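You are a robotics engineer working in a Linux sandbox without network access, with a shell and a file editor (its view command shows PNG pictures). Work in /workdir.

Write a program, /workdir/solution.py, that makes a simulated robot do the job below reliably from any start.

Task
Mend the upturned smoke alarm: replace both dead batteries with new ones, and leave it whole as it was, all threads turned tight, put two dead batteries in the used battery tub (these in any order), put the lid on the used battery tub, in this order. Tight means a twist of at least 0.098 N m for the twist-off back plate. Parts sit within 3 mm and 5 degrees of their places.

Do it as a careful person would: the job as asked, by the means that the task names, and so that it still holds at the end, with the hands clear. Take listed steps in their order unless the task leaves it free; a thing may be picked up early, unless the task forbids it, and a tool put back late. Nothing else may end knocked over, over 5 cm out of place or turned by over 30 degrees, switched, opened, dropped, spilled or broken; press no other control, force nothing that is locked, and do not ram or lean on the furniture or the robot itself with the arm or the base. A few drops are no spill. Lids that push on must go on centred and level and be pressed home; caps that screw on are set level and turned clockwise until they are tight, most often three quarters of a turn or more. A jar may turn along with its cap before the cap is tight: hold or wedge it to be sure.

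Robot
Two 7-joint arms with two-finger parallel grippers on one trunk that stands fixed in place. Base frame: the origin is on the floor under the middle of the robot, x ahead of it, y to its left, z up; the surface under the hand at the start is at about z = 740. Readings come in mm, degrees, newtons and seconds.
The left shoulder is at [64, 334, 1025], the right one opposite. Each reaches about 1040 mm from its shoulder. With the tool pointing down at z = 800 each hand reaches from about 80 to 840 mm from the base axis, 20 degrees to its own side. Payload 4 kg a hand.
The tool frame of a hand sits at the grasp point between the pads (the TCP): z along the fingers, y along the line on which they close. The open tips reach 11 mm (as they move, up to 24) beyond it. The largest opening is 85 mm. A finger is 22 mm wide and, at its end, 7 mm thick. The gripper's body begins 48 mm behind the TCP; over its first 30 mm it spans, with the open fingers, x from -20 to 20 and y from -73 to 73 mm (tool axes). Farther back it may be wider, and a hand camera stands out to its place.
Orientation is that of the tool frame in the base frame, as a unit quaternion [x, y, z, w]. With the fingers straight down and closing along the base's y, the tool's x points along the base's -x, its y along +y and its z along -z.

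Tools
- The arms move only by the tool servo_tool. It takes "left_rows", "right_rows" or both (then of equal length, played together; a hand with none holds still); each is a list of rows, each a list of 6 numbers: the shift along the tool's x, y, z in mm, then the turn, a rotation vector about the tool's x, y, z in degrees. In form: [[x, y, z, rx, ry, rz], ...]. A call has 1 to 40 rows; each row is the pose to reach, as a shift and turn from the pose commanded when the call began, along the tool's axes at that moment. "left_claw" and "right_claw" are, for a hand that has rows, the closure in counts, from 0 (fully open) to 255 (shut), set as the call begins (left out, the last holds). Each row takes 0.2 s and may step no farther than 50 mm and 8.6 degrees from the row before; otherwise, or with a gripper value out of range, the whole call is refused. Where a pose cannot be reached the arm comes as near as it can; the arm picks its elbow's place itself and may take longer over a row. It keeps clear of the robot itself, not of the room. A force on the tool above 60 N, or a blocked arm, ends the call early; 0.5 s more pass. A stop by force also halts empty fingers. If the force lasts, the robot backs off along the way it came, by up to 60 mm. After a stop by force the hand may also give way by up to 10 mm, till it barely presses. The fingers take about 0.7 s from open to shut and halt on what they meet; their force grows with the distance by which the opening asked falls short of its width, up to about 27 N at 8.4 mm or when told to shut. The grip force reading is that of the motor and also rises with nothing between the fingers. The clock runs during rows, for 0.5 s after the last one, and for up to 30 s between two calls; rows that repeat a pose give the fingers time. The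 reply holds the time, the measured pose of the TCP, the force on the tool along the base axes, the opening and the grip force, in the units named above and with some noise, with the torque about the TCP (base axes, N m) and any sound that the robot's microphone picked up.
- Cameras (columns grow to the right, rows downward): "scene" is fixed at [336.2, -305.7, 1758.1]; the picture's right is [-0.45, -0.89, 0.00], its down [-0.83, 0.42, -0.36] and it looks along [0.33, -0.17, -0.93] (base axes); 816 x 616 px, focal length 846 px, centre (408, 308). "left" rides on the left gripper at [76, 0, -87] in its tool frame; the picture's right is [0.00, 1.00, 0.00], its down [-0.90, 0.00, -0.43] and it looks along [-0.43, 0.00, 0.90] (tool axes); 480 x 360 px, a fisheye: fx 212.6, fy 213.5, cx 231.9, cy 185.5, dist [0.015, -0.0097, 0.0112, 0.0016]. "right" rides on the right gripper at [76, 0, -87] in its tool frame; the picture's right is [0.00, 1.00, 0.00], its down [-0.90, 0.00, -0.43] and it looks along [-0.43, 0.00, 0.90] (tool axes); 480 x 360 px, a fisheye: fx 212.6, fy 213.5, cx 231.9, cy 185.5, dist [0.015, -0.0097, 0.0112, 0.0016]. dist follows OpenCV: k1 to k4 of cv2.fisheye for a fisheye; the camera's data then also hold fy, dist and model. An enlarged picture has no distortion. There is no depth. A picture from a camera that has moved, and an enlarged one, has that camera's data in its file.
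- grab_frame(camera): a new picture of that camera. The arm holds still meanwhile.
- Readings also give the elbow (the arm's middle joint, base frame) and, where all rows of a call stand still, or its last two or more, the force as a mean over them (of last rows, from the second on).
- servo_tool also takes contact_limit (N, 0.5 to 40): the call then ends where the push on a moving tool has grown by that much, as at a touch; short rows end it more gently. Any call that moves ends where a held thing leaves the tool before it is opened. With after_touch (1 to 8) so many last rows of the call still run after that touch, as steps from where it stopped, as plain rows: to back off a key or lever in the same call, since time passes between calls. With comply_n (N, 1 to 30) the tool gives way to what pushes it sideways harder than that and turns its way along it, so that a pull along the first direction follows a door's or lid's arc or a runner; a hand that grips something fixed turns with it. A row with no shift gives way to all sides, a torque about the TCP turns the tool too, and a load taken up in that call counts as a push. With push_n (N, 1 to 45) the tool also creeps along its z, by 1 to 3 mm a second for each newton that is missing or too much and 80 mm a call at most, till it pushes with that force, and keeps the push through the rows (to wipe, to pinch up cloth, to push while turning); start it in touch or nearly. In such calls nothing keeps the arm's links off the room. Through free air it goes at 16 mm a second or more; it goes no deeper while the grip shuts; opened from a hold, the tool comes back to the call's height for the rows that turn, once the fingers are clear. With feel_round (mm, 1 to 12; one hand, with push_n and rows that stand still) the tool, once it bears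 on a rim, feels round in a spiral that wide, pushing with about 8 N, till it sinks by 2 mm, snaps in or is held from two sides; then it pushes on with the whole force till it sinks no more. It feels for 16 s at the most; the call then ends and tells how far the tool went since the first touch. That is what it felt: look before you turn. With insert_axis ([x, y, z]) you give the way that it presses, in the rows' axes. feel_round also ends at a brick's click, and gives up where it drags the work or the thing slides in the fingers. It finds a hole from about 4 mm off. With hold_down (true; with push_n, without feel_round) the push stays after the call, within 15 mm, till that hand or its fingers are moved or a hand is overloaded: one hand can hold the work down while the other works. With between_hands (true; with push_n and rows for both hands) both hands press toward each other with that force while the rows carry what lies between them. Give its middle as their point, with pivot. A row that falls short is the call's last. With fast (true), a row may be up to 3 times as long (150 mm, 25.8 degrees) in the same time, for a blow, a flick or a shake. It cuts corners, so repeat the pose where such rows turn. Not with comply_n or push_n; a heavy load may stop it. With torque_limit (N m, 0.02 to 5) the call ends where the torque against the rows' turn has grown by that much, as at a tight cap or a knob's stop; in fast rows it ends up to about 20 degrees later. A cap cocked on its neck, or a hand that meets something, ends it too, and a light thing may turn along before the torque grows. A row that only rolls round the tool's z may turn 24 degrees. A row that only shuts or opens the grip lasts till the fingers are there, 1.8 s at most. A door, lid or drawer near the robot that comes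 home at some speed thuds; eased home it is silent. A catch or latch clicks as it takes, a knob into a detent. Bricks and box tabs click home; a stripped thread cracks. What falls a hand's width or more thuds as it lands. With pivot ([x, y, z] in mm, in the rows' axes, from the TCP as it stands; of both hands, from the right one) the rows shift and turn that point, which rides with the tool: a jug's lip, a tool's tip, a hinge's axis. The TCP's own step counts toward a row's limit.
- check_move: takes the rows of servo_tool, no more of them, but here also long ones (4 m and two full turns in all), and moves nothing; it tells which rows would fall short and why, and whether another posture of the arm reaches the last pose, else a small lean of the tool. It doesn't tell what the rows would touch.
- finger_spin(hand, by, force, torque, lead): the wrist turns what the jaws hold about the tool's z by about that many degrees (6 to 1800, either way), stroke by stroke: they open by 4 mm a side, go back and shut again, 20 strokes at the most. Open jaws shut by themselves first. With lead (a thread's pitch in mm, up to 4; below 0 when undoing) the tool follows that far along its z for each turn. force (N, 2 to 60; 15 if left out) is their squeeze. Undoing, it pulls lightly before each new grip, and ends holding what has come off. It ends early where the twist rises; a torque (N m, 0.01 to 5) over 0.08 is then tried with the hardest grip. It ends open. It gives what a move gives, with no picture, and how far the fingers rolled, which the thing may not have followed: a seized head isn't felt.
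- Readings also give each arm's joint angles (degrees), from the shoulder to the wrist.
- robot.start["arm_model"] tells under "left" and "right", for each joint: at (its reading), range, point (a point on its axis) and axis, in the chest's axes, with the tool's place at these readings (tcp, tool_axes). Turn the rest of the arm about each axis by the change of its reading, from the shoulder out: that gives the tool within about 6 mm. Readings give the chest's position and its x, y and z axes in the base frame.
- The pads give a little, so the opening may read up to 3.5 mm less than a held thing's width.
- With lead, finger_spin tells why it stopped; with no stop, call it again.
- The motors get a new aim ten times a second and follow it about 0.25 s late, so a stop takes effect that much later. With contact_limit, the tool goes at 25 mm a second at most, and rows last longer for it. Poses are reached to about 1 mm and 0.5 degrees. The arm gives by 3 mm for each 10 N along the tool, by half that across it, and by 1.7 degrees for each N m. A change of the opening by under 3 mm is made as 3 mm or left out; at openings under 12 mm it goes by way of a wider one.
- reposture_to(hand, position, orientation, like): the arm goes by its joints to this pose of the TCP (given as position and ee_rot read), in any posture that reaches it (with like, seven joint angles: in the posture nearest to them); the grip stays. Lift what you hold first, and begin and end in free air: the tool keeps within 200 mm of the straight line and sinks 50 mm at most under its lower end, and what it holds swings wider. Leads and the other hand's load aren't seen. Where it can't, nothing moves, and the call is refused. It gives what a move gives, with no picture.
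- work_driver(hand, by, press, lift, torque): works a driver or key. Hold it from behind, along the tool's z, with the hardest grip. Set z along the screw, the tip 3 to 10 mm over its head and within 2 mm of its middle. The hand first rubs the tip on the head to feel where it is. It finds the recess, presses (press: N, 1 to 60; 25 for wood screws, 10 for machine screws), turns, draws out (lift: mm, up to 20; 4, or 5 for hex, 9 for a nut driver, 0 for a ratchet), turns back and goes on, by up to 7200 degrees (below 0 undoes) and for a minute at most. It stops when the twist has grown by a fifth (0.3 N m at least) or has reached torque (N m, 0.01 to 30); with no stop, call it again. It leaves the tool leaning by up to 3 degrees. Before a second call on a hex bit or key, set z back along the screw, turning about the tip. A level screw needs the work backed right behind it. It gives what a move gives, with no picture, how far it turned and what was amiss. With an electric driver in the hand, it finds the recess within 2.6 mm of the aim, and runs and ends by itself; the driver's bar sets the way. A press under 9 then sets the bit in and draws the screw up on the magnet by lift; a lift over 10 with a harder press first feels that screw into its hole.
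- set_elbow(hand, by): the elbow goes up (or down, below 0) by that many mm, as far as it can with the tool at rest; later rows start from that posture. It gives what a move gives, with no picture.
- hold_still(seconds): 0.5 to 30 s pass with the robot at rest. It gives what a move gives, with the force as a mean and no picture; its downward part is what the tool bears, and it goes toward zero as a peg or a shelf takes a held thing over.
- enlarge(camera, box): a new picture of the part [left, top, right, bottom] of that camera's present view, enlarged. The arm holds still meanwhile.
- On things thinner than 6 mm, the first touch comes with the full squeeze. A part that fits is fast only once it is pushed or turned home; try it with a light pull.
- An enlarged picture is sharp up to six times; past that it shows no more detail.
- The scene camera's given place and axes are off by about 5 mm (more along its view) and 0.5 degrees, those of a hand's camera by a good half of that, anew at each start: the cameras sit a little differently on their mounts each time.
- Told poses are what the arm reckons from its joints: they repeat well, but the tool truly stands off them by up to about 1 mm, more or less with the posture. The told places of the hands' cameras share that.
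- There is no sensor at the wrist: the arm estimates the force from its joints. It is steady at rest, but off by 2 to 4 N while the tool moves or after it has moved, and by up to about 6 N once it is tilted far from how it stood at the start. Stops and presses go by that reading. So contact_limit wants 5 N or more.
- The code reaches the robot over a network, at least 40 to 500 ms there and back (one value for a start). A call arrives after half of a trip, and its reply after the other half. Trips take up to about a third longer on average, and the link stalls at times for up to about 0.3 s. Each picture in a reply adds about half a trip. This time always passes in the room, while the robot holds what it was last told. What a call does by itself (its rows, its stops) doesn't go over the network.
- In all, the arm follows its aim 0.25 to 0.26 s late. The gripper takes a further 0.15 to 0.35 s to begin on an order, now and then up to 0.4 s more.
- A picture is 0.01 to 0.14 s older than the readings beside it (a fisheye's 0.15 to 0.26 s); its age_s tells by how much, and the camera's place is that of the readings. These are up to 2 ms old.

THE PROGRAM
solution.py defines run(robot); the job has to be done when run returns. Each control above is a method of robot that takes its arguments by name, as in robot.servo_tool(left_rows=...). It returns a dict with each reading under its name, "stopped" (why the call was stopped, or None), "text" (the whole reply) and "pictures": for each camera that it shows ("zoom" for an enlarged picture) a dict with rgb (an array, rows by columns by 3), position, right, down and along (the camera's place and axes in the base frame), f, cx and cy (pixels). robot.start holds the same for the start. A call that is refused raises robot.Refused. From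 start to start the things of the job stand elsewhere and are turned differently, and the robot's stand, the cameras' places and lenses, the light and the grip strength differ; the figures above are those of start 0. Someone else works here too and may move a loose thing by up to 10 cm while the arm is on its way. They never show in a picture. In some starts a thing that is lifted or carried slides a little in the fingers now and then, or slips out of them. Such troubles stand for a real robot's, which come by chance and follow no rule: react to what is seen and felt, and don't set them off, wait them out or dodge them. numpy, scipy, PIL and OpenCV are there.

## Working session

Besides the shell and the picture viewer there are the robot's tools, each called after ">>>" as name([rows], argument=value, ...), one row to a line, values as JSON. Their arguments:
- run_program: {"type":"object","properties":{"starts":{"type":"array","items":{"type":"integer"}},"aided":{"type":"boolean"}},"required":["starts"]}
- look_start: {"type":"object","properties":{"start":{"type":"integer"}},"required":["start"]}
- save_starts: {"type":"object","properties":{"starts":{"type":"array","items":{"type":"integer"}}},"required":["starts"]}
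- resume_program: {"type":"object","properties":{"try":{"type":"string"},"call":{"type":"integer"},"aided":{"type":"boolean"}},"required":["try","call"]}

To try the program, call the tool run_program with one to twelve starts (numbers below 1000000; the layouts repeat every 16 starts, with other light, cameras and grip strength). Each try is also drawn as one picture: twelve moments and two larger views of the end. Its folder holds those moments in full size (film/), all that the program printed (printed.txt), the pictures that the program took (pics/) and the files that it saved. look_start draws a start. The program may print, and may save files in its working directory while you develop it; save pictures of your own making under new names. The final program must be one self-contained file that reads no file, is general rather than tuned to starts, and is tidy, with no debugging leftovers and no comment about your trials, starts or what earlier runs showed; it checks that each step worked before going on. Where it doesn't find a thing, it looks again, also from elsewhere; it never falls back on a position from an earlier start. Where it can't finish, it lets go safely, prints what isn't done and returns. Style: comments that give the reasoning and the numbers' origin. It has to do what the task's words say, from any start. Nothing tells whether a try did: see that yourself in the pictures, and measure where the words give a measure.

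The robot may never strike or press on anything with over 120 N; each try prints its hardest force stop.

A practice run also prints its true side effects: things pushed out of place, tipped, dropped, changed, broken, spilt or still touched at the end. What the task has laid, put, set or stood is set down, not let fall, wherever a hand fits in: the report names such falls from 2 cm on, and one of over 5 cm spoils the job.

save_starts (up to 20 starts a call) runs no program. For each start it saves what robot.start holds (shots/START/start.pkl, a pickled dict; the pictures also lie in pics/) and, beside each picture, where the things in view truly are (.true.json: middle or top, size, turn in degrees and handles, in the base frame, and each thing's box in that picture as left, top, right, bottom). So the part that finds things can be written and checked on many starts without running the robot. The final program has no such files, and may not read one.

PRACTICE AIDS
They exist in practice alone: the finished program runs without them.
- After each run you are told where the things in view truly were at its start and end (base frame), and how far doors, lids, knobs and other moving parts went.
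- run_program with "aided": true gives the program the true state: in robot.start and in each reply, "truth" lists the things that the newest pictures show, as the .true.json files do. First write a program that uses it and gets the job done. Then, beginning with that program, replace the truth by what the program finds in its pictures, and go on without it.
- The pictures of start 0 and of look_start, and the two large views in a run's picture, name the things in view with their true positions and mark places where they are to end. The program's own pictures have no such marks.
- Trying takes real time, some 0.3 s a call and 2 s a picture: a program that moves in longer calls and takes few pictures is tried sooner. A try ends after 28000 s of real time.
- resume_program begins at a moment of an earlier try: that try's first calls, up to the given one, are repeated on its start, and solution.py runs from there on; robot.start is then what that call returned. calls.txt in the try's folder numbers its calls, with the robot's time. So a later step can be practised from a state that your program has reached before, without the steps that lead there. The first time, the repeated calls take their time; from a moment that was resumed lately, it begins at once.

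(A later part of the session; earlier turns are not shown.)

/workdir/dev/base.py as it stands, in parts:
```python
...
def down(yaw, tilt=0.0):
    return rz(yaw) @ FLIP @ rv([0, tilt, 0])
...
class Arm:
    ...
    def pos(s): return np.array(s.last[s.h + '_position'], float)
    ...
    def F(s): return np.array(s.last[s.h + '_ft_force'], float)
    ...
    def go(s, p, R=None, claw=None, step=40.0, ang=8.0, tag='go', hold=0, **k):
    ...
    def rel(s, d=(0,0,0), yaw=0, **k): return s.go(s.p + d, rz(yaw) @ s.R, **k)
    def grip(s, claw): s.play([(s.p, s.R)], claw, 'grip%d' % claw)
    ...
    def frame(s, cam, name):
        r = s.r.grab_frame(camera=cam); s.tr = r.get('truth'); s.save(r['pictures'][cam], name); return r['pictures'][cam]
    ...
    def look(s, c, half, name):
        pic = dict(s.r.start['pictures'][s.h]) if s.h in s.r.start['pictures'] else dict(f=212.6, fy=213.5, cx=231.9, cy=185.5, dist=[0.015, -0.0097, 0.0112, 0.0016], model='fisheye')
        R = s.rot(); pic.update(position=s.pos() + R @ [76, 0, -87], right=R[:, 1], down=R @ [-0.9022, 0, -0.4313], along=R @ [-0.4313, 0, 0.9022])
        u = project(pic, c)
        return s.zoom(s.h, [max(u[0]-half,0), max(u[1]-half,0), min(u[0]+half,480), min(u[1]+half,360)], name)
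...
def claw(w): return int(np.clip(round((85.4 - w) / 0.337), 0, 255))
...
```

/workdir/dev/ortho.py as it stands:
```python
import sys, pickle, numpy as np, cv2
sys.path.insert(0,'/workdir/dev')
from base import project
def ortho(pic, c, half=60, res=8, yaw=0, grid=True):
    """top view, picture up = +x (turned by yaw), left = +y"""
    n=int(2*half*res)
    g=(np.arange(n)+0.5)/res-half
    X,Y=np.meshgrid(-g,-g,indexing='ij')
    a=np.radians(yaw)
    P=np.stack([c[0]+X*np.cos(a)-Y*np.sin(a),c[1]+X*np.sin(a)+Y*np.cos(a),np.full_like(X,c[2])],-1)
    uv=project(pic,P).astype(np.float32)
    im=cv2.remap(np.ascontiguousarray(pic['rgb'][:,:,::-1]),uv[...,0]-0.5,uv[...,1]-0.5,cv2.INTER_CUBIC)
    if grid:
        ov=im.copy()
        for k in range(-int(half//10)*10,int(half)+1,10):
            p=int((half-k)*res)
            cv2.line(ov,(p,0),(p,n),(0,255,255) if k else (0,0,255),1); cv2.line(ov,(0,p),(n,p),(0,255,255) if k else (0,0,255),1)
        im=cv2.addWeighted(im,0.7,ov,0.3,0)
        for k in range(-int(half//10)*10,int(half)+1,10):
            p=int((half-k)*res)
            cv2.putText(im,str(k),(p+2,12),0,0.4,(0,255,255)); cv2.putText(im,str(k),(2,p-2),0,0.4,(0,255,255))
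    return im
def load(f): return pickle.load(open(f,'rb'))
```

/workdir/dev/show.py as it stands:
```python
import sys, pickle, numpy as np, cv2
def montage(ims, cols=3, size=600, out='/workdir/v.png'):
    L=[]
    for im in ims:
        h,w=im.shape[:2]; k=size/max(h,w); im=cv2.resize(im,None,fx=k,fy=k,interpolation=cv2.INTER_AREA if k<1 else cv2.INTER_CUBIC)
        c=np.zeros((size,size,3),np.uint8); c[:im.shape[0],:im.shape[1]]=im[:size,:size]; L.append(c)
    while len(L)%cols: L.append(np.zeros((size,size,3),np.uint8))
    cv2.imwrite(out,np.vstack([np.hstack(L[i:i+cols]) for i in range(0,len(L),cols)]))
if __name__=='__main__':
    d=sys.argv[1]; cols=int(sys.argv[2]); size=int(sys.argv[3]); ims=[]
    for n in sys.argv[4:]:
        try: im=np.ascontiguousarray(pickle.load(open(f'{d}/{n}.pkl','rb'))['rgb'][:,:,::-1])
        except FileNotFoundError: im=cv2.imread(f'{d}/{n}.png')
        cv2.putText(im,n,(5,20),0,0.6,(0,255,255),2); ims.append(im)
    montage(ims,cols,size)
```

View /workdir/v.png

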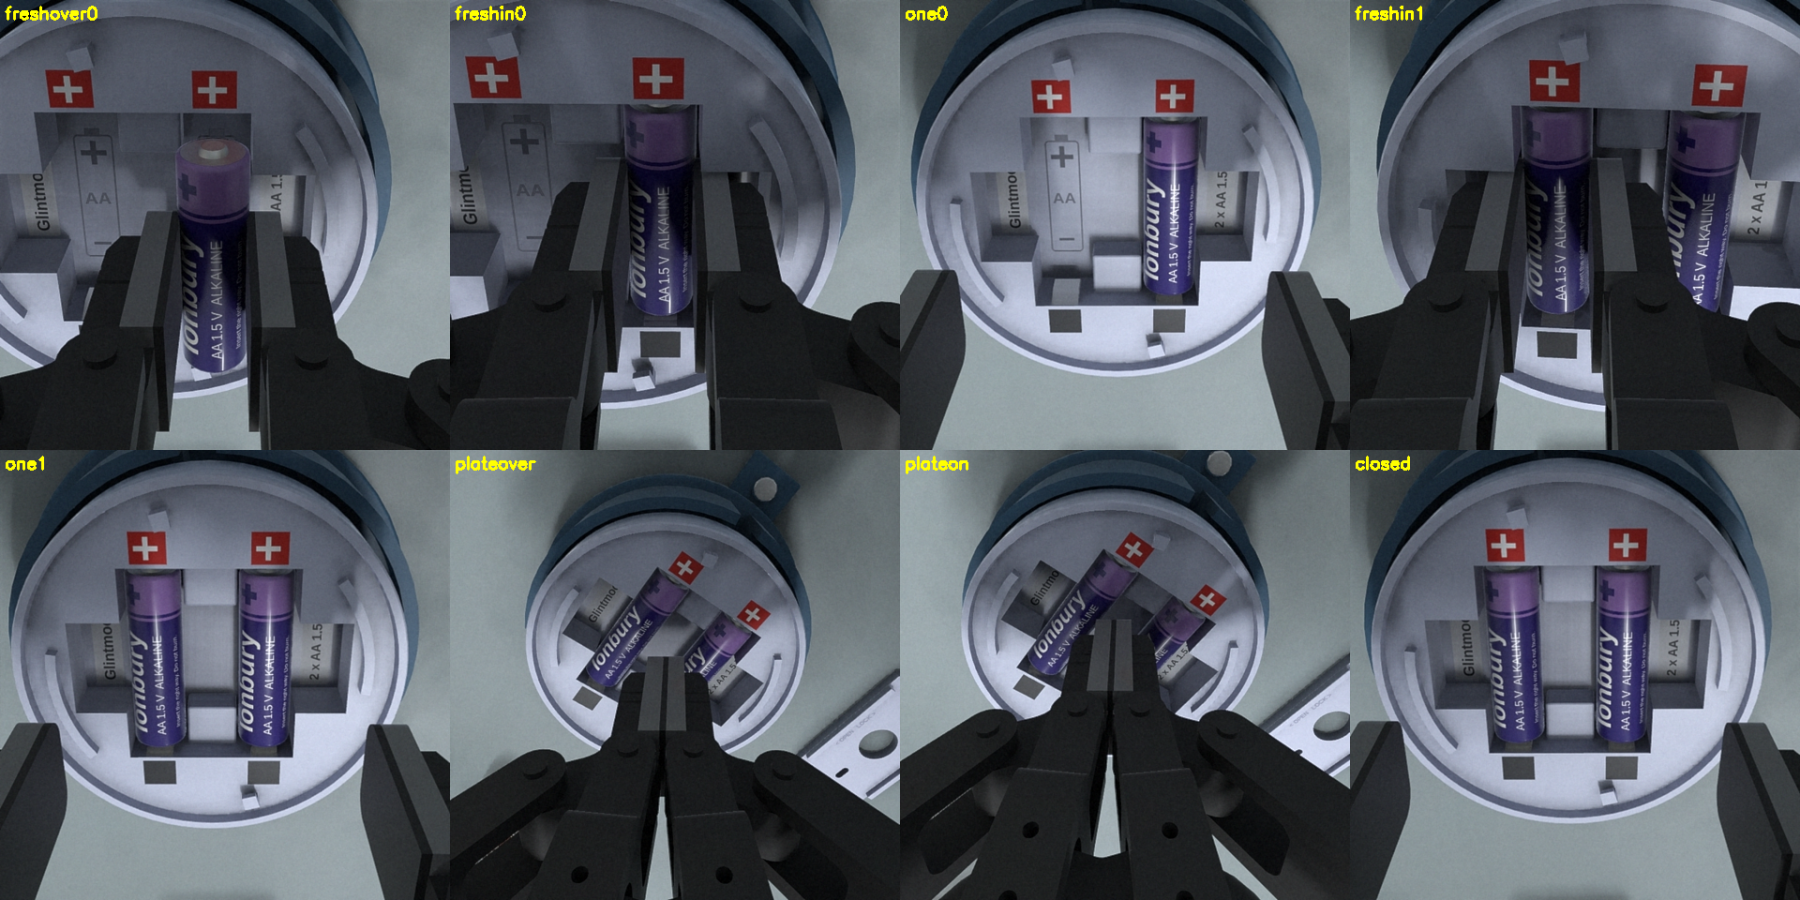

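```bash
cd /workdir; sed -n 125,140p runs/010_start0/calls.txt; grep -n "t 16[0-9]\.\|t 17[0-5]\." runs/010_start0/printed.txt | cut -c1-260; ls runs/004_start0; grep -n "left the tool" -B6 -A2 runs/004_start0/printed.txt | cut -c1-260; grep -n "plate" runs/006_start0/printed.txt | head -5 | cut -c1-300; head -20 runs/006_start0/printed.txt | cut -c1-250
```

```text
125 156.8 s servo_tool
126 157.6 s servo_tool
127 157.7 s enlarge
128 158.6 s servo_tool
129 159.9 s servo_tool
130 161.2 s servo_tool
131 162.6 s servo_tool
132 162.7 s enlarge
133 164.4 s servo_tool
134 165.4 s servo_tool
135 166.6 s servo_tool
136 168.3 s servo_tool
137 169.9 s servo_tool
138 171.5 s servo_tool
139 172.4 s servo_tool
140 172.6 s enlarge
49:go       t 161.2 p [ 712.9 -420.6  824.1] yaw 90.6 e [-0.24 -0.1  -0.15] [0.  0.2 0.1] F [-0.6  1.5 -0.4] T [-0.24, 0.0, -0.06] op 17.2 0.0  
50:go       t 162.6 p [ 698.8 -420.2  850.3] yaw 90.2 e [-1.2 -0.2  0.3] [0.2 0.1 0.2] F [-1.   0.9 -1.1] T [-0.2, -0.08, -0.05] op 60.0 0.0  
52:go       t 164.4 p [ 559.  -420.4  850.5] yaw 90.2 e [-1.  -0.4  0.5] [ 0.2 -0.   0.2] F [-1.3  0.5  0.5] T [-0.01, -0.19, -0.21] op 66.0 0.0  
53:go       t 165.4 p [ 559.5 -420.8  774.9] yaw 90.2 e [-0.5 -0.8 -0.1] [0.2 0.2 0.2] F [-1.6  0.4  0. ] T [-0.11, -0.17, 0.14] op 66.0 0.0  
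54:go       t 166.6 p [ 558.9 -420.5  763.1] yaw 90.2 e [-1.1 -0.5 -0.2] [0.2 0.1 0.2] F [-1.   0.8 -0.6] T [-0.02, 0.01, 0.04] op 66.0 0.1  
55:grip255  t 168.3 p [ 559.  -420.5  763.5] yaw 90.2 e [-1.  -0.5  0.2] [0.2 0.1 0.2] F [-0.9  0.8 -0.5] T [-0.02, 0.03, 0.04] op 54.0 26.9  
56:go       t 169.9 p [ 559.1 -420.4  850.7] yaw 90.2 e [-0.9 -0.4  0. ] [ 0.2 -0.1  0.2] F [-0.6 -0.4  1.3] T [-0.11, -0.03, -0.12] op 4.8 1.8 STOP (right hand): the held thing left the tool; the commanded pose is now the measured one 
57:go       t 171.5 p [ 700.1 -420.3  850.3] yaw 125.7 e [-0.7  0.   0.3] [0.2 0.2 0.2] F [-0.8 -0.3  0.2] T [0.05, -0.15, 0.12] op 0.0 21.9  
58:go       t 172.4 p [ 700.4 -420.8  829.3] yaw 125.6 e [-0.4 -0.5  1.3] [ 0.2 -0.1  0.1] F [-0.6 -0.1 -1.3] T [-0.12, -0.08, -0.03] op 0.0 22.1  
60:go       t 175.1 p [ 700.7 -420.6  812.7] yaw 125.6 e [-0.1 -0.3  0. ] [ 0.2 -0.1  0.1] F [-1.5  0.3 -0.4] T [-0.03, -0.06, 0.23] op 0.0 21.9 STOP (right hand): the force on the tool changed by as much as was asked; the commanded pose now lies on the row's 
61:go       t 175.9 p [ 700.9 -420.6  812.6] yaw 125.6 e [ 0.1 -0.3  2.9] [ 0.2 -0.2  0.1] F [-2.4  0.6  2.7] T [-0.05, -0.01, 0.23] op 0.0 22.2  
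calls.txt
dead0.pkl
dead1.pkl
empty180.pkl
empty270.pkl
empty90.pkl
film
film.png
fresh.pkl
freshheld.pkl
freshin.pkl
freshover.pkl
one.pkl
pics
pre0.pkl
pre1.pkl
printed.txt
solution.py
tray.pkl
tub0.pkl
tub1.pkl
tubafter0.pkl
tubafter1.pkl
3-grip255  t 6.0 p [ 699.9 -420.   814.2] yaw 89.8 e [-0.1  0.   0.2] [ 0.   0.  -0.2] F [-0.9 -0.7  0.4] T [0.11, -0.01, -0.05] op 54.0 26.6  
4-go       t 8.4 p [ 700.  -421.   814.3] yaw 124.8 e [ 0.  -1.   0.3] [-0.1 -0.1 -0.2] F [-0.4 -0.8  0.4] T [0.07, -0.02, -0.01] op 54.0 26.5  
5-go       t 9.4 p [ 699.8 -420.7  820.1] yaw 124.7 e [-0.2 -0.7  0.1] [-0.1 -0.1 -0.3] F [-0.9 -0.1  0.2] T [-0.07, -0.21, 0.02] op 54.0 26.4  
6-go       t 10.2 p [ 700.  -420.1  860. ] yaw 124.7 e [ 0.  -0.1  0. ] [-0.1 -0.1 -0.3] F [ 0.6  1.  -1.7] T [-0.29, 0.26, -0.01] op 54.0 26.8  
7-go       t 11.9 p [ 559.9 -419.8  860.3] yaw 89.8 e [-0.1  0.2  0.3] [ 0.1 -0.1 -0.2] F [ 0.1 -1.1 -2.3] T [0.17, 0.13, 0.07] op 54.0 26.5  
8-go       t 13.1 p [ 560.  -420.4  775.3] yaw 89.8 e [ 0.  -0.4  0.3] [ 0.2 -0.  -0.2] F [ 0.9  0.2 -0.5] T [-0.18, 0.21, 0.04] op 54.0 26.7  
9:go       t 13.7 p [ 559.9 -420.4  773.1] yaw 89.8 e [-0.1 -0.4  0. ] [ 0.1 -0.1 -0.2] F [ 0.5 -0.2 -0.7] T [-0.15, 0.04, -0.01] op 30.4 2.2 STOP stopped in row 1 (right hand): the held thing left the tool; the comma 
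10-grip46   t 15.5 p [ 559.8 -420.4  773.1] yaw 89.8 e [-0.2 -0.4  0. ] [ 0.2 -0.  -0.2] F [ 0.3 -0.2 -0.7] T [-0.14, 0.03, -0.02] op 69.6 0.2  
11-go       t 16.8 p [ 559.7 -420.2  860.5] yaw 89.8 e [-0.3 -0.2  0.5] [ 0.1 -0.1 -0.2] F [-0.8  0.2 -1.1] T [-0.09, 0.07, -0.21] op 69.6 0.0  
12-go       t 18.2 p [ 685.8 -421.2  849.7] yaw 89.8 e [ 0.3 -1.2 -0.3] [ 0.   0.3 -0.2] F [-1.  -0.6 -1. ] T [-0.12, -0.14, 0.03] op 22.8 0.1  
13-go       t 19.1 p [ 685.  -420.8  822.2] yaw 89.8 e [-0.5 -0.8  0.2] [ 0.   0.2 -0.2] F [ 0.6 -0.7  0.7] T [0.1, 0.29, -0.09] op 22.8 0.0  
14-go       t 21.2 p [ 685.8 -420.8  808.4] yaw 89.8 e [ 0.3 -0.8  0. ] [ 0.   0.2 -0.2] F [-0.5  0.1  1.6] T [0.0, 0.13, 0.11] op 22.8 0.1 STOP stopped in row 6 (right hand): the force on the tool changed by as muc 
15-go       t 22.0 p [ 685.3 -420.6  809.9] yaw 89.8 e [-0.2 -0.6 -0.5] [ 0.   0.2 -0.2] F [-0.6  0.1  0.8] T [0.02, 0.16, -0.05] op 22.8 0.1  
16-grip255  t 23.2 p [ 686.7 -420.9  813.7] yaw 89.8 e [ 1.2 -0.9  3.3] [-0.  -0.2 -0.2] F [-0.9  0.1  4.6] T [-0.05, -0.02, -0.07] op 0.0 17.1  
17-pull     t 24.0 p [ 686.4 -420.9  813.8] yaw 89.8 e [ 0.9 -0.9  1.4] [ 0.   0.  -0.2] F [-0.9 -0.5  3.3] T [0.0, -0.11, -0.07] op 0.0 17.3  
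18:pull     t 25.0 p [ 685.2 -420.5  813.8] yaw 89.8 e [-0.3 -0.5  0. ] [ 0.1  0.1 -0.2] F [-1.3  0.3  0.7] T [0.09, -0.16, -0.09] op 0.0 21.9 STOP stopped in row 1 (right hand): the held thing left the tool; the comma 
19-pull     t 25.8 p [ 685.2 -420.8  815.9] yaw 89.8 e [-0.3 -0.8  0.1] [ 0.1  0.1 -0.2] F [-1.8  0.1  0.4] T [-0.13, -0.28, -0.1] op 0.0 21.3  
20-pull     t 26.6 p [ 685.4 -420.5  818.1] yaw 89.8 e [-0.1 -0.5  0.3] [ 0.1  0.1 -0.2] F [-1.9  0.1 -0.3] T [-0.12, -0.25, -0.04] op 0.0 22.3  
go       t 3.0 p [ 699.9 -420.5  855.5] yaw 90.0 e [-0.1 -0.5  0.5] [0.2 0.3 0. ] F [-0.5 -0.5 -0.8] T [0.05, 0.0, -0.02] op 62.4 0.1  
go       t 4.2 p [ 699.9 -420.   813.7] yaw 89.8 e [-0.1  0.  -0.3] [ 0.3  0.2 -0.2] F [-0.8 -0.8  1.3] T [0.17, -0.02, -0.12] op 62.4 0.0  
grip255  t 5.9 p [ 699.7 -419.9  814.2] yaw 89.8 e [-0.3  0.1  0.2] [ 0.2 -0.  -0.2] F [-1.4 -0.7  0.5] T [0.04, -0.09, -0.03] op 54.0 26.6  
go       t 8.3 p [ 700.3 -420.1  814.5] yaw 124.8 e [ 0.3 -0.1  0.5] [ 0.1 -0.1 -0.2] F [-0.8 -0.6  2.2] T [0.22, 0.11, 0.02] op 54.0 26.5  
go       t 9.4 p [ 699.4 -419.9  819.6] yaw 124.8 e [-0.6  0.1 -0.4] [ 0.1 -0.1 -0.2] F [-1.  -0.4  0. ] T [-0.03, -0.19, -0.06] op 54.0 26.5  
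go       t 10.2 p [ 699.4 -419.9  859.2] yaw 124.8 e [-0.6  0.1 -0.8] [ 0.2  0.  -0.2] F [ 0.6  0.8 -2.2] T [-0.17, 0.1, 0.04] op 54.0 27.0  
go       t 11.8 p [ 559.1 -419.2  860.1] yaw 89.8 e [-0.9  0.8  0.1] [-0.2  0.1 -0.2] F [-0.3 -1.  -2.1] T [0.18, 0.12, 0.09] op 54.0 26.6  
go       t 13.0 p [ 559.9 -420.   775.3] yaw 89.8 e [-0.1  0.   0.3] [-0.1 -0.1 -0.2] F [ 0.7  0.6 -0.6] T [-0.28, 0.22, 0.06] op 54.0 26.6  
go       t 14.8 p [ 559.9 -420.2  763.4] yaw 89.9 e [-0.1 -0.2  0. ] [-0.1 -0.1 -0.1] F [ 0.  -0.4 -1.9] T [0.08, 0.11, -0.04] op 54.0 26.8 STOP (right hand): the force on the tool changed by as much as was asked; the commanded pose now lies on the r
grip46   t 16.0 p [ 559.9 -420.2  763.4] yaw 89.9 e [-0.1 -0.2  0. ] [-0.1 -0.1 -0.1] F [ 0.  -0.5 -2.2] T [0.09, 0.1, -0.03] op 70.0 0.0  
go       t 17.2 p [ 559.8 -420.1  860.4] yaw 89.9 e [-0.2 -0.1  0.4] [-0.1 -0.2 -0.1] F [ 0.8 -0.1 -0.3] T [-0.05, 0.33, -0.11] op 70.0 0.1  
go       t 18.8 p [ 691.1 -420.2  847.5] yaw 90.0 e [-0.02  0.1   0.25] [0.  0.2 0. ] F [-0.7 -0.8  2.1] T [0.01, -0.08, 0.18] op 18.0 0.1  
go       t 19.8 p [ 688.7 -420.   819.8] yaw 89.9 e [0.02 0.3  0.44] [-0.   0.  -0.1] F [-2.3 -1.  -0.8] T [0.23, -0.28, 0.04] op 18.0 0.0  
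go       t 21.6 p [ 686.8 -420.6  802.4] yaw 90.1 e [-0.31 -0.3   0.97] [0.  0.  0.1] F [-2.6 -0.6  2.4] T [0.06, -0.16, -0.22] op 17.6 0.1  
   depth 5.060520391448267
grip255  t 22.8 p [ 686.5 -420.3  801.6] yaw 90.1 e [-0.61  0.    0.17] [0.  0.  0.1] F [-2.9 -0.5  1.1] T [0.07, -0.17, -0.19] op 14.0 26.5  
pull     t 23.6 p [ 686.3 -420.3  801.8] yaw 90.1 e [-0.81  0.   -1.13] [0.  0.  0.1] F [-2.4 -0.7 -1.3] T [0.06, -0.18, -0.2] op 14.0 27.0  
pull     t 24.4 p [ 687.  -420.3  804.2] yaw 90.1 e [-0.11  0.   -0.23] [ 0.  -0.1  0.1] F [-1.8 -0.8 -1.6] T [0.19, -0.13, -0.11] op 14.0 26.5  
pull     t 25.2 p [ 687.3 -420.2  805.4] yaw 90.1 e [ 0.19  0.1  -0.53] [0.  0.  0.1] F [-1.5 -1.  -2.5] T [0.22, -0.14, -0.1] op 14.0 26.8  
pull     t 26.1 p [ 687.3 -420.3  807.6] yaw 90.1 e [0.19 0.   0.17] [ 0.  -0.1  0.1] F [-2.  -1.  -2.1] T [0.3, -0.2, -0.12] op 14.0 26.4  
```

```bash
cd /workdir; cat dev/base.py > solution.py; cat >> solution.py <<'EOF'

def run(robot):
    a = Arm(robot)
    a.p = np.array([700,-420,850.]); a.R = down(90)
    def tr(*n): print('    ', [(t['name'][:12], t['centre'], t['yaw'], t['tilt']) for t in a.tr if 'centre' in t and any(m in t['name'] for m in n)])
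    for k in range(3):
        a.go([560,-420,850], down(90), claw=claw(66))
        a.look([560,-420,745], 70, 'platetab'); tr('plate')
        t = [t for t in a.tr if 'plate' in t['name'] and 'centre' in t][0]
        c = t['centre']; y = t['yaw'] + 180
        a.go([c[0],c[1],775], down(y))
        a.go([c[0],c[1],762.5], step=4)
        a.grip(255)
        a.go([c[0],c[1],850])
        if a.last['right_opening'] > 50: break
        a.p = a.pos()
    a.look(a.p - [0,0,20], 100, 'plateheld'); tr('plate')
    a.go([700.8,-420.3,850], down(125.5))
    a.go([700.8,-420.3,828])
    a.look([700,-420,790], 100, 'plateover'); tr('plate', 'alarm')
    a.rel([0,0,-25], contact_limit=6, step=3)
    a.rel([0,0,-3])
    a.look([700,-420,790], 100, 'plateon'); tr('plate', 'alarm')
    for i in range(20):
        a.rel(yaw=-5 if i < 6 else -1.5, hold=3, tag='lock')
        if i % 2 == 0: a.frame('right', 'x'); tr('plate', 'alarm')
        if 'heard' in a.last['text'] and i > 3 and 'crack' in a.last['text']: break
    a.grip(claw(62))
    a.go([700,-420,850], down(90))
    a.look([700,-420,790], 70, 'closed'); tr('plate', 'alarm')
EOF
```

```text
(no output)
```

>>> resume_program(try="010_start0", call=132, aided=true)

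```text
start 0: the program ran to its end; ended at 211 s after 46 calls; force stops 0; side effects: none; picture: runs/011_start0/film.png
truly, at the start (base frame, mm): fresh battery middle [664.0, -638.0, 751.0], turned -53.0 degrees; fresh battery middle [702.0, -610.0, 751.0], turned 127.0 degrees; twist-off back plate middle [700.0, -420.0, 795.0], turned -90.0 degrees; dead battery middle [715.0, -421.0, 783.0], turned -90.0 degrees; used battery tub top [693.0, -233.0, 744.0], turned 92.0 degrees; used battery tub middle [693.0, -233.0, 758.0], turned 92.0 degrees; small clear tray middle [683.0, -624.0, 746.0], turned -53.0 degrees; upturned smoke alarm middle [700.0, -420.0, 771.0], turned -90.0 degrees; white terminal plug middle [596.0, 11.0, 756.0], turned -90.0 degrees; orange terminal plug middle [596.0, -41.0, 756.0], turned -90.0 degrees; blue terminal plug middle [596.0, 63.0, 756.0], turned -90.0 degrees; yellow terminal plug middle [596.0, -93.0, 756.0], turned -90.0 degrees; grey relay middle [654.0, 11.0, 758.0], turned -90.0 degrees; red fuse carrier middle [654.0, -41.0, 756.0], turned -90.0 degrees; grey relay middle [654.0, 63.0, 758.0], turned -90.0 degrees; red fuse carrier middle [654.0, -93.0, 756.0], turned -90.0 degrees
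truly, at the end (base frame, mm): fresh battery middle [685.0, -420.0, 783.0], turned -92.0 degrees; fresh battery middle [715.0, -421.0, 783.0], turned -92.0 degrees; twist-off back plate middle [701.0, -420.0, 799.0], turned -105.0 degrees; dead battery middle [693.0, -235.0, 751.0], turned -88.0 degrees; dead battery middle [677.0, -235.0, 751.0], turned -88.0 degrees; used battery tub top [692.0, -233.0, 744.0], turned 92.0 degrees; used battery tub middle [692.0, -233.0, 758.0], turned 92.0 degrees; upturned smoke alarm middle [700.0, -420.0, 771.0], turned -92.0 degrees; small clear tray middle [683.0, -624.0, 746.0], turned -53.0 degrees; battery leaflet middle [949.0, -440.0, 873.0], turned -85.0 degrees; green tub lid middle [786.0, -217.0, 745.0], turned -89.0 degrees; wing nut middle [712.0, -93.0, 755.0], turned -90.0 degrees; red fuse carrier middle [654.0, -93.0, 756.0], turned -90.0 degrees; yellow terminal plug middle [596.0, -93.0, 756.0], turned -90.0 degrees; blue terminal plug middle [596.0, 63.0, 756.0], turned -90.0 degrees; white terminal plug middle [596.0, 11.0, 756.0], turned -90.0 degrees
-92.0, 0)]
lock     t 192.4 p [ 700.9 -420.   817.9] yaw 89.6 e [0.1 0.3 3. ] [ 0.1 -0.2  0.1] F [0.7 1.  2.7] T [-0.05, 0.11, 0.09] op 54.0 26.4  
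lock     t 193.9 p [ 701.7 -420.3  817.9] yaw 88.2 e [0.9 0.  3. ] [ 0.2 -0.1  0.2] F [0.  1.  1.9] T [-0.03, -0.11, 0.25] op 54.0 26.4  
     [('twist-off ba', [702.0, -420.0, 799.0], -92.0, 0), ('upturned smo', [700.0, -420.0, 771.0], -92.0, 0)]
lock     t 195.5 p [ 701.  -420.4  817.6] yaw 86.8 e [ 0.2 -0.1  2.7] [ 0.2 -0.3  0.3] F [0.2 0.1 2.5] T [0.1, 0.06, 0.04] op 54.0 26.6  
lock     t 196.9 p [ 701.3 -420.2  817.6] yaw 84.9 e [0.5 0.1 2.7] [ 0.1 -0.1 -0.1] F [-0.6  0.3  3.6] T [0.06, 0.14, 0.02] op 54.0 26.3  
     [('twist-off ba', [701.0, -420.0, 799.0], -95.0, 0), ('upturned smo', [700.0, -420.0, 771.0], -92.0, 0)]
lock     t 198.6 p [ 701.1 -420.4  817.6] yaw 83.4 e [ 0.3 -0.1  2.7] [ 0.2 -0.2 -0.1] F [-0.5 -0.3  3.9] T [0.15, 0.13, 0.15] op 54.0 27.0  
lock     t 200.0 p [ 700.8 -420.4  817.6] yaw 82.1 e [ 0.  -0.1  2.7] [0.  0.2 0.1] F [-1.3 -0.7  4.1] T [0.09, 0.07, -0.08] op 54.0 26.7  
     [('twist-off ba', [701.0, -421.0, 799.0], -98.0, 0), ('upturned smo', [700.0, -420.0, 771.0], -92.0, 0)]
lock     t 201.6 p [ 701.  -420.4  817.7] yaw 80.8 e [ 0.2 -0.1  2.8] [ 0.1 -0.1  0.3] F [ 0.8 -1.6  3.7] T [0.08, 0.09, 0.19] op 54.0 26.0  
lock     t 203.0 p [ 700.6 -420.6  817.6] yaw 79.3 e [-0.2 -0.3  2.7] [ 0.1 -0.2  0.3] F [-1.1 -1.2  4.7] T [0.08, 0.24, 0.11] op 54.0 27.1  
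     [('twist-off ba', [701.0, -421.0, 799.0], -101.0, 0), ('upturned smo', [700.0, -420.0, 771.0], -92.0, 0)]
lock     t 204.6 p [ 701.2 -420.6  817.6] yaw 77.3 e [ 0.4 -0.3  2.7] [ 0.  -0.4 -0.2] F [ 0.3 -1.7  4.1] T [0.09, 0.16, 0.07] op 54.0 27.0  
lock     t 206.0 p [ 701.3 -420.4  817.6] yaw 76.4 e [ 0.5 -0.1  2.7] [ 0.1 -0.2  0.4] F [-0.2 -1.6  3.9] T [0.09, -0.03, 0.04] op 54.0 26.4  
     [('twist-off ba', [701.0, -421.0, 799.0], -103.0, 0), ('upturned smo', [700.0, -420.0, 771.0], -92.0, 0)]
lock     t 207.7 p [ 700.9 -420.2  817.6] yaw 74.6 e [0.1 0.1 2.7] [-0.   0.3  0.1] F [-0.9 -1.4  3.8] T [0.02, 0.01, 0.07] op 54.0 26.6  
grip69   t 209.3 p [ 700.6 -420.   817.6] yaw 74.6 e [-0.2  0.3  2.7] [-0.1  0.5  0.1] F [-0.7 -1.1 -0.5] T [0.08, 0.01, 0.05] op 62.4 0.1  
go       t 210.3 p [ 699.1 -419.9  849.6] yaw 90.2 e [-0.9  0.1 -0.4] [ 0.1 -0.1  0.2] F [-0.4 -0.1 -0.7] T [-0.14, 0.01, -0.14] op 62.4 0.1  
     [('twist-off ba', [701.0, -420.0, 799.0], -105.0, 0), ('upturned smo', [700.0, -420.0, 771.0], -92.0, 0)]
```

```bash
cd /workdir; cut -c1-230 runs/011_start0/printed.txt | head -32; python3 dev/show.py runs/011_start0 3 600 platetab plateheld plateover plateon closed
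```

```text
go       t 164.8 p [ 560.4 -421.1  849.7] yaw 90.2 e [ 0.4 -1.1 -0.3] [ 0.2 -0.   0.2] F [-1.5  0.5 -0.2] T [-0.1, -0.24, -0.01] op 65.6 0.0  
     [('twist-off ba', [560.0, -420.0, 744.0], -90.0, 0)]
go       t 166.8 p [ 559.3 -419.6  775.4] yaw 90.2 e [-0.7  0.4  0.4] [ 0.2 -0.   0.2] F [-2.1  0.  -0.9] T [-0.11, -0.12, 0.11] op 65.6 0.1  
go       t 168.2 p [ 559.7 -420.1  763.3] yaw 90.2 e [-0.3 -0.1  0.8] [ 0.2 -0.   0.2] F [-1.5 -0.8  0.4] T [0.12, -0.17, -0.16] op 65.6 0.1  
grip255  t 169.9 p [ 559.6 -420.1  763.2] yaw 90.2 e [-0.4 -0.1  0.7] [ 0.2 -0.   0.2] F [-1.3 -0.7  0.7] T [0.14, -0.15, -0.16] op 54.0 27.3  
go       t 171.1 p [ 559.6 -420.3  851.1] yaw 90.2 e [-0.4 -0.3  1.1] [0.  0.  0.2] F [-0.2  0.4 -1.4] T [-0.14, 0.08, -0.03] op 54.0 26.8  
     [('twist-off ba', [560.0, -421.0, 832.0], -90.0, 0)]
go       t 173.1 p [ 701.1 -420.3  850.6] yaw 125.4 e [0.3 0.  0.6] [ 0.   0.  -0.1] F [0.2 0.5 0.1] T [-0.01, 0.22, -0.08] op 54.0 26.6  
go       t 174.1 p [ 700.1 -420.3  827.5] yaw 125.4 e [-0.7  0.  -0.5] [ 0.1  0.1 -0.1] F [-2.  -0.3 -3.5] T [0.0, -0.32, 0.19] op 54.0 26.3  
     [('twist-off ba', [700.0, -421.0, 809.0], -54.0, 0), ('upturned smo', [701.0, -420.0, 771.0], -90.0, 0)]
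go       t 176.3 p [ 700.9 -420.4  817.9] yaw 125.4 e [ 0.1 -0.1  0. ] [ 0.1  0.1 -0.1] F [-1.7  1.5 -2.4] T [-0.18, -0.07, 0.0] op 54.0 26.9 STOP (right hand): the force on the tool changed by as much as was asked; the commanded 
go       t 177.1 p [ 700.9 -420.4  817.9] yaw 125.4 e [ 0.1 -0.1  3. ] [ 0.   0.  -0.1] F [-1.   1.3  0.8] T [-0.21, -0.1, -0.02] op 54.0 26.7  
     [('twist-off ba', [701.0, -421.0, 799.0], -54.0, 0), ('upturned smo', [701.0, -420.0, 771.0], -90.0, 0)]
lock     t 178.7 p [ 700.9 -420.5  817.8] yaw 120.5 e [ 0.1 -0.2  2.9] [ 0.1 -0.3  0. ] F [-0.7  0.8  1.7] T [-0.12, -0.06, 0.21] op 54.0 26.3  
     [('twist-off ba', [701.0, -421.0, 799.0], -59.0, 0), ('upturned smo', [701.0, -420.0, 771.0], -91.0, 0)]
lock     t 180.3 p [ 700.7 -420.3  817.8] yaw 115.6 e [-0.1  0.   2.9] [ 0.1 -0.2  0.1] F [-0.7 -0.1  2.1] T [-0.03, -0.07, 0.08] op 54.0 26.3  
lock     t 181.8 p [ 701.1 -420.3  817.9] yaw 110.6 e [0.3 0.  3. ] [ 0.  -0.2  0.1] F [0.1 0.7 1.8] T [-0.06, -0.24, -0.05] op 54.0 27.1  
     [('twist-off ba', [701.0, -420.0, 799.0], -69.0, 0), ('upturned smo', [700.0, -420.0, 771.0], -92.0, 0)]
lock     t 183.4 p [ 701.  -420.2  817.9] yaw 105.6 e [0.2 0.1 3. ] [ 0.1 -0.1  0.1] F [-0.6 -0.2  2. ] T [0.09, -0.02, 0.04] op 54.0 26.5  
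lock     t 184.8 p [ 700.7 -420.5  817.9] yaw 100.7 e [-0.1 -0.2  3. ] [ 0.2 -0.3  0.2] F [-0.5  0.4  1.9] T [-0.15, -0.16, 0.21] op 54.0 26.7  
     [('twist-off ba', [701.0, -421.0, 799.0], -79.0, 0), ('upturned smo', [700.0, -420.0, 771.0], -92.0, 0)]
lock     t 186.4 p [ 701.1 -421.   818. ] yaw 95.6 e [ 0.3 -0.7  3.1] [ 0.  -0.2  0.1] F [-0.8  0.1  2.8] T [-0.16, -0.04, 0.2] op 54.0 26.2  
lock     t 187.8 p [ 700.6 -420.8  818. ] yaw 94.1 e [-0.2 -0.5  3.1] [ 0.  -0.3  0.1] F [-0.8 -0.8  3.3] T [-0.03, 0.03, 0.18] op 54.0 27.0  
     [('twist-off ba', [701.0, -421.0, 799.0], -86.0, 0), ('upturned smo', [700.0, -420.0, 771.0], -92.0, 0)]
lock     t 189.4 p [ 701.3 -420.5  818. ] yaw 92.6 e [ 0.5 -0.2  3.1] [ 0.1 -0.1  0.1] F [ 0.2 -0.1  2.4] T [-0.03, 0.03, -0.03] op 54.0 27.2  
lock     t 190.8 p [ 701.  -420.2  817.9] yaw 91.1 e [0.2 0.1 3. ] [ 0.1 -0.2  0.1] F [-0.8  0.2  3.1] T [-0.02, 0.04, -0.01] op 54.0 27.2  
     [('twist-off ba', [701.0, -421.0, 799.0], -89.0, 0), ('upturned smo', [700.0, -420.0, 771.0], -92.0, 0)]
lock     t 192.4 p [ 700.9 -420.   817.9] yaw 89.6 e [0.1 0.3 3. ] [ 0.1 -0.2  0.1] F [0.7 1.  2.7] T [-0.05, 0.11, 0.09] op 54.0 26.4  
lock     t 193.9 p [ 701.7 -420.3  817.9] yaw 88.2 e [0.9 0.  3. ] [ 0.2 -0.1  0.2] F [0.  1.  1.9] T [-0.03, -0.11, 0.25] op 54.0 26.4  
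     [('twist-off ba', [702.0, -420.0, 799.0], -92.0, 0), ('upturned smo', [700.0, -420.0, 771.0], -92.0, 0)]
lock     t 195.5 p [ 701.  -420.4  817.6] yaw 86.8 e [ 0.2 -0.1  2.7] [ 0.2 -0.3  0.3] F [0.2 0.1 2.5] T [0.1, 0.06, 0.04] op 54.0 26.6  
lock     t 196.9 p [ 701.3 -420.2  817.6] yaw 84.9 e [0.5 0.1 2.7] [ 0.1 -0.1 -0.1] F [-0.6  0.3  3.6] T [0.06, 0.14, 0.02] op 54.0 26.3  
```

View /workdir/v.png

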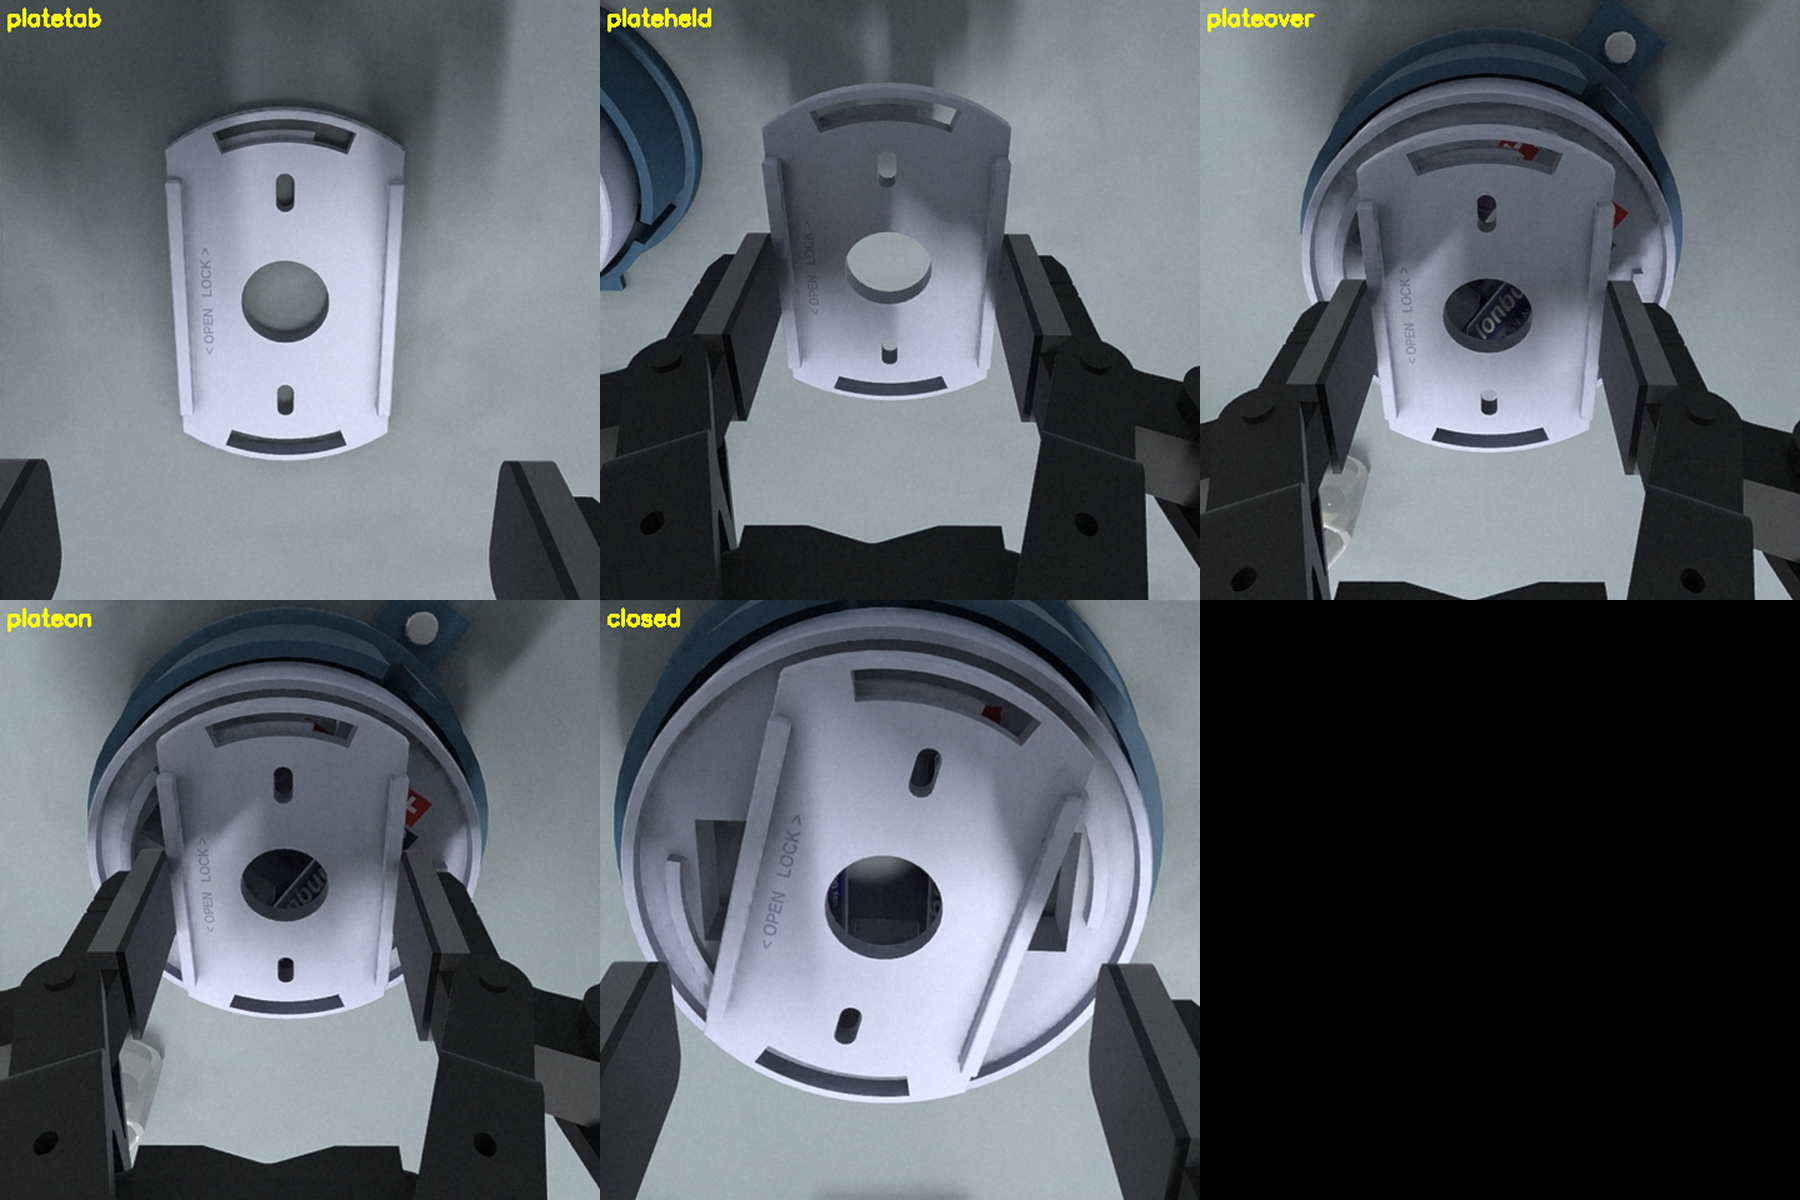

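```bash
cd /workdir; ls runs/003_start0 runs/002_start0; cat > /tmp/a.py <<'EOF'
import sys; sys.path.insert(0,'/workdir/dev')
from ortho import *; from show import montage
def polar(im, half, res):
    n=im.shape[0]; c=n//2
    for r in (38,41,44,47): cv2.circle(im,(c,c),int(r*res),(0,255,0),1)
    for a in range(0,360,10):
        d=np.array([-np.sin(np.radians(a)),-np.cos(np.radians(a))])
        p=(c+d*33*res).astype(int); q=(c+d*50*res).astype(int)
        cv2.line(im,tuple(map(int,p)),tuple(map(int,q)),(0,255,255),1); cv2.putText(im,str(a),tuple(map(int,(c+d*52*res-[10,0]).astype(int))),0,0.4,(0,255,255))
    return im
a=ortho(load('runs/011_start0/platetab.pkl'),[560.3,-419.2,744.5],56,8,-90,False)
b=ortho(load('runs/010_start0/one1.pkl'),[701,-419.2,795],56,8,-90,False)
montage([polar(a,56,8),polar(b,56,8)],2,896)
EOF
python3 /tmp/a.py
```

```text
runs/002_start0:
alarm_s.pkl
alarm_s.png
calls.txt
card.pkl
card.png
card2.pkl
card2.png
film
film.png
pics
printed.txt
r0.pkl
r0.png
r1.pkl
r1.png
r2.pkl
r2.png
r3.pkl
r3.png
solution.py
z0.pkl
z0.png
z1.pkl
z1.png
z2.pkl
z2.png
z3.pkl
z3.png

runs/003_start0:
calls.txt
film
film.png
held.pkl
held.png
in0.pkl
in0.png
in0top.pkl
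in0top.png
in270.pkl
in270.png
in90.pkl
in90.png
lifted.pkl
lifted.png
pics
plate_down.pkl
plate_down.png
pre.pkl
pre.png
printed.txt
solution.py
turned.pkl
turned.png
```

View /workdir/v.png

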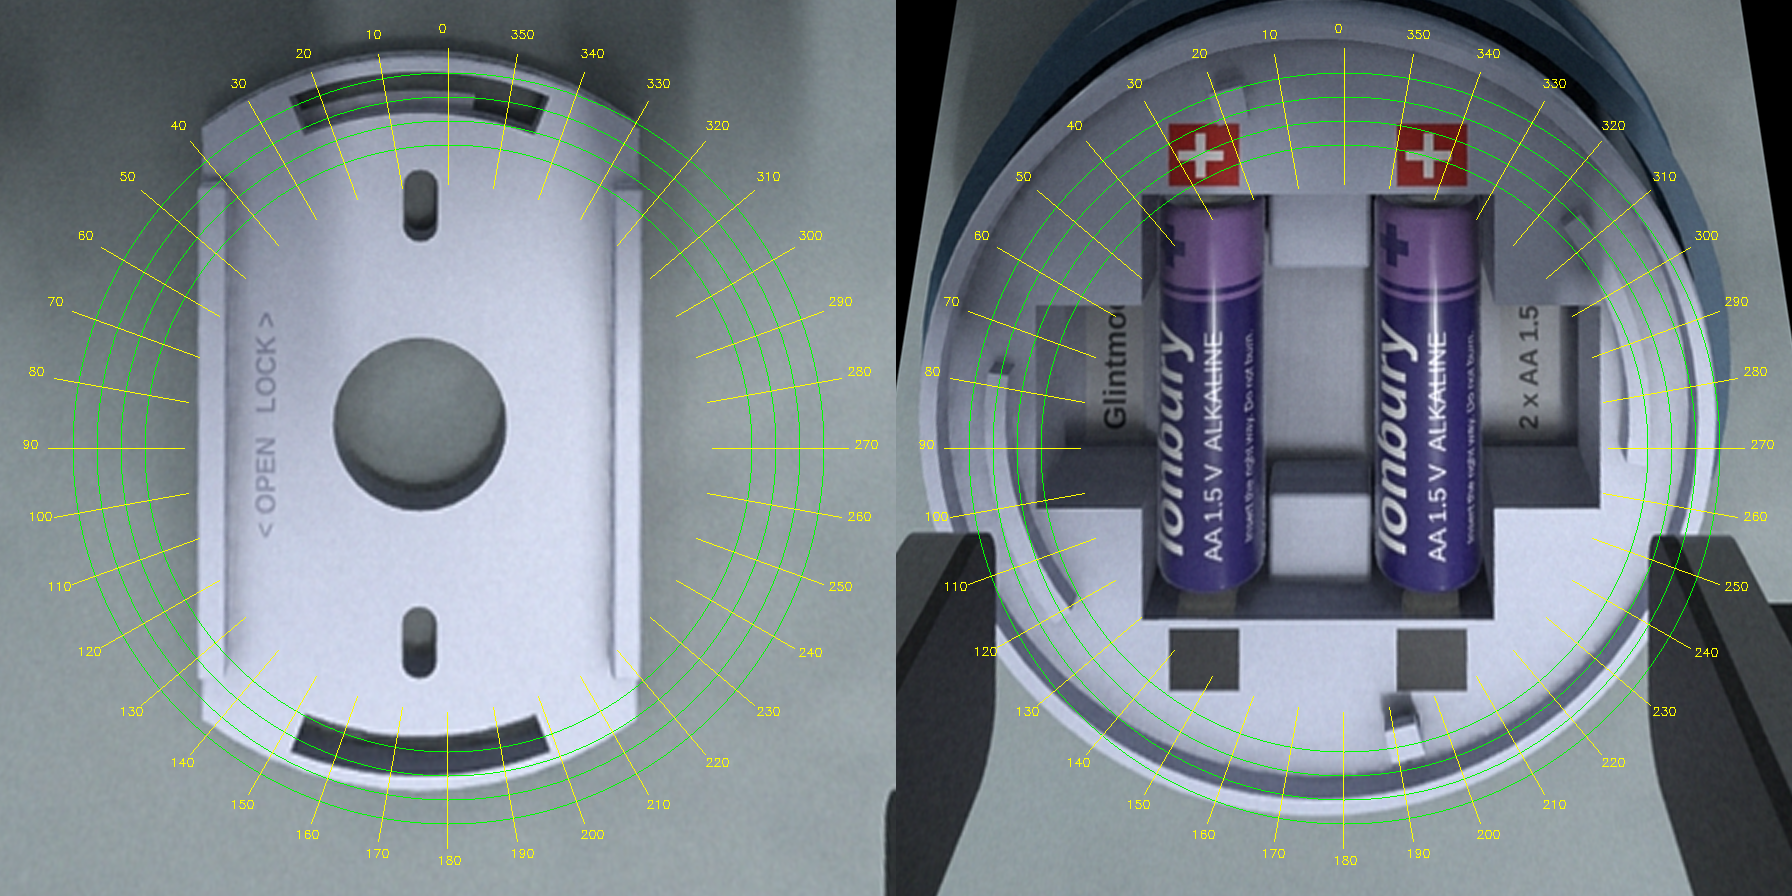

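```bash
cd /workdir; grep -n "17[2-5]\.. s" runs/011_start0/calls.txt; cat dev/base.py > solution.py; cat >> solution.py <<'EOF'

def run(robot):
    a = Arm(robot)
    a.show = lambda tag='': None
    a.p = np.array([700.8,-420.3,828]); a.R = down(125.5)
    def tr(*n): return [(t['centre'], t['yaw'], t['tilt']) for t in a.tr if 'centre' in t and any(m in t['name'] for m in n)]
    for dx, dy, yaw in [(0,0,120),(0,1,120),(-1,1,120),(-1,0,120),(1,1,120),(0,2,120),(0,-1,120),(1,-1,120),(-2,0,120),(2,0,120),(0,1,117),(0,1,123),(0,1,114),(0,1,126),(0,1,90)]:
        a.go([700.5+dx,-420.3+dy,822], down(yaw))
        a.rel([0,0,-14], contact_limit=6, step=3)
        st = a.last['stopped']
        a.frame('right', 'x')
        print(dx, dy, yaw, a.pos(), a.F(), bool(st), 'heard' in a.last['text'], tr('plate', 'alarm'))
        a.go([*a.p[:2], 822], step=4)
        if a.last['stopped'] or abs(a.pos()[2] - 822) > 2: print('up', a.pos(), a.F(), a.last['stopped'])
EOF
```

```text
140:140 173.1 s servo_tool
141:141 174.1 s servo_tool
142:142 174.2 s enlarge
```

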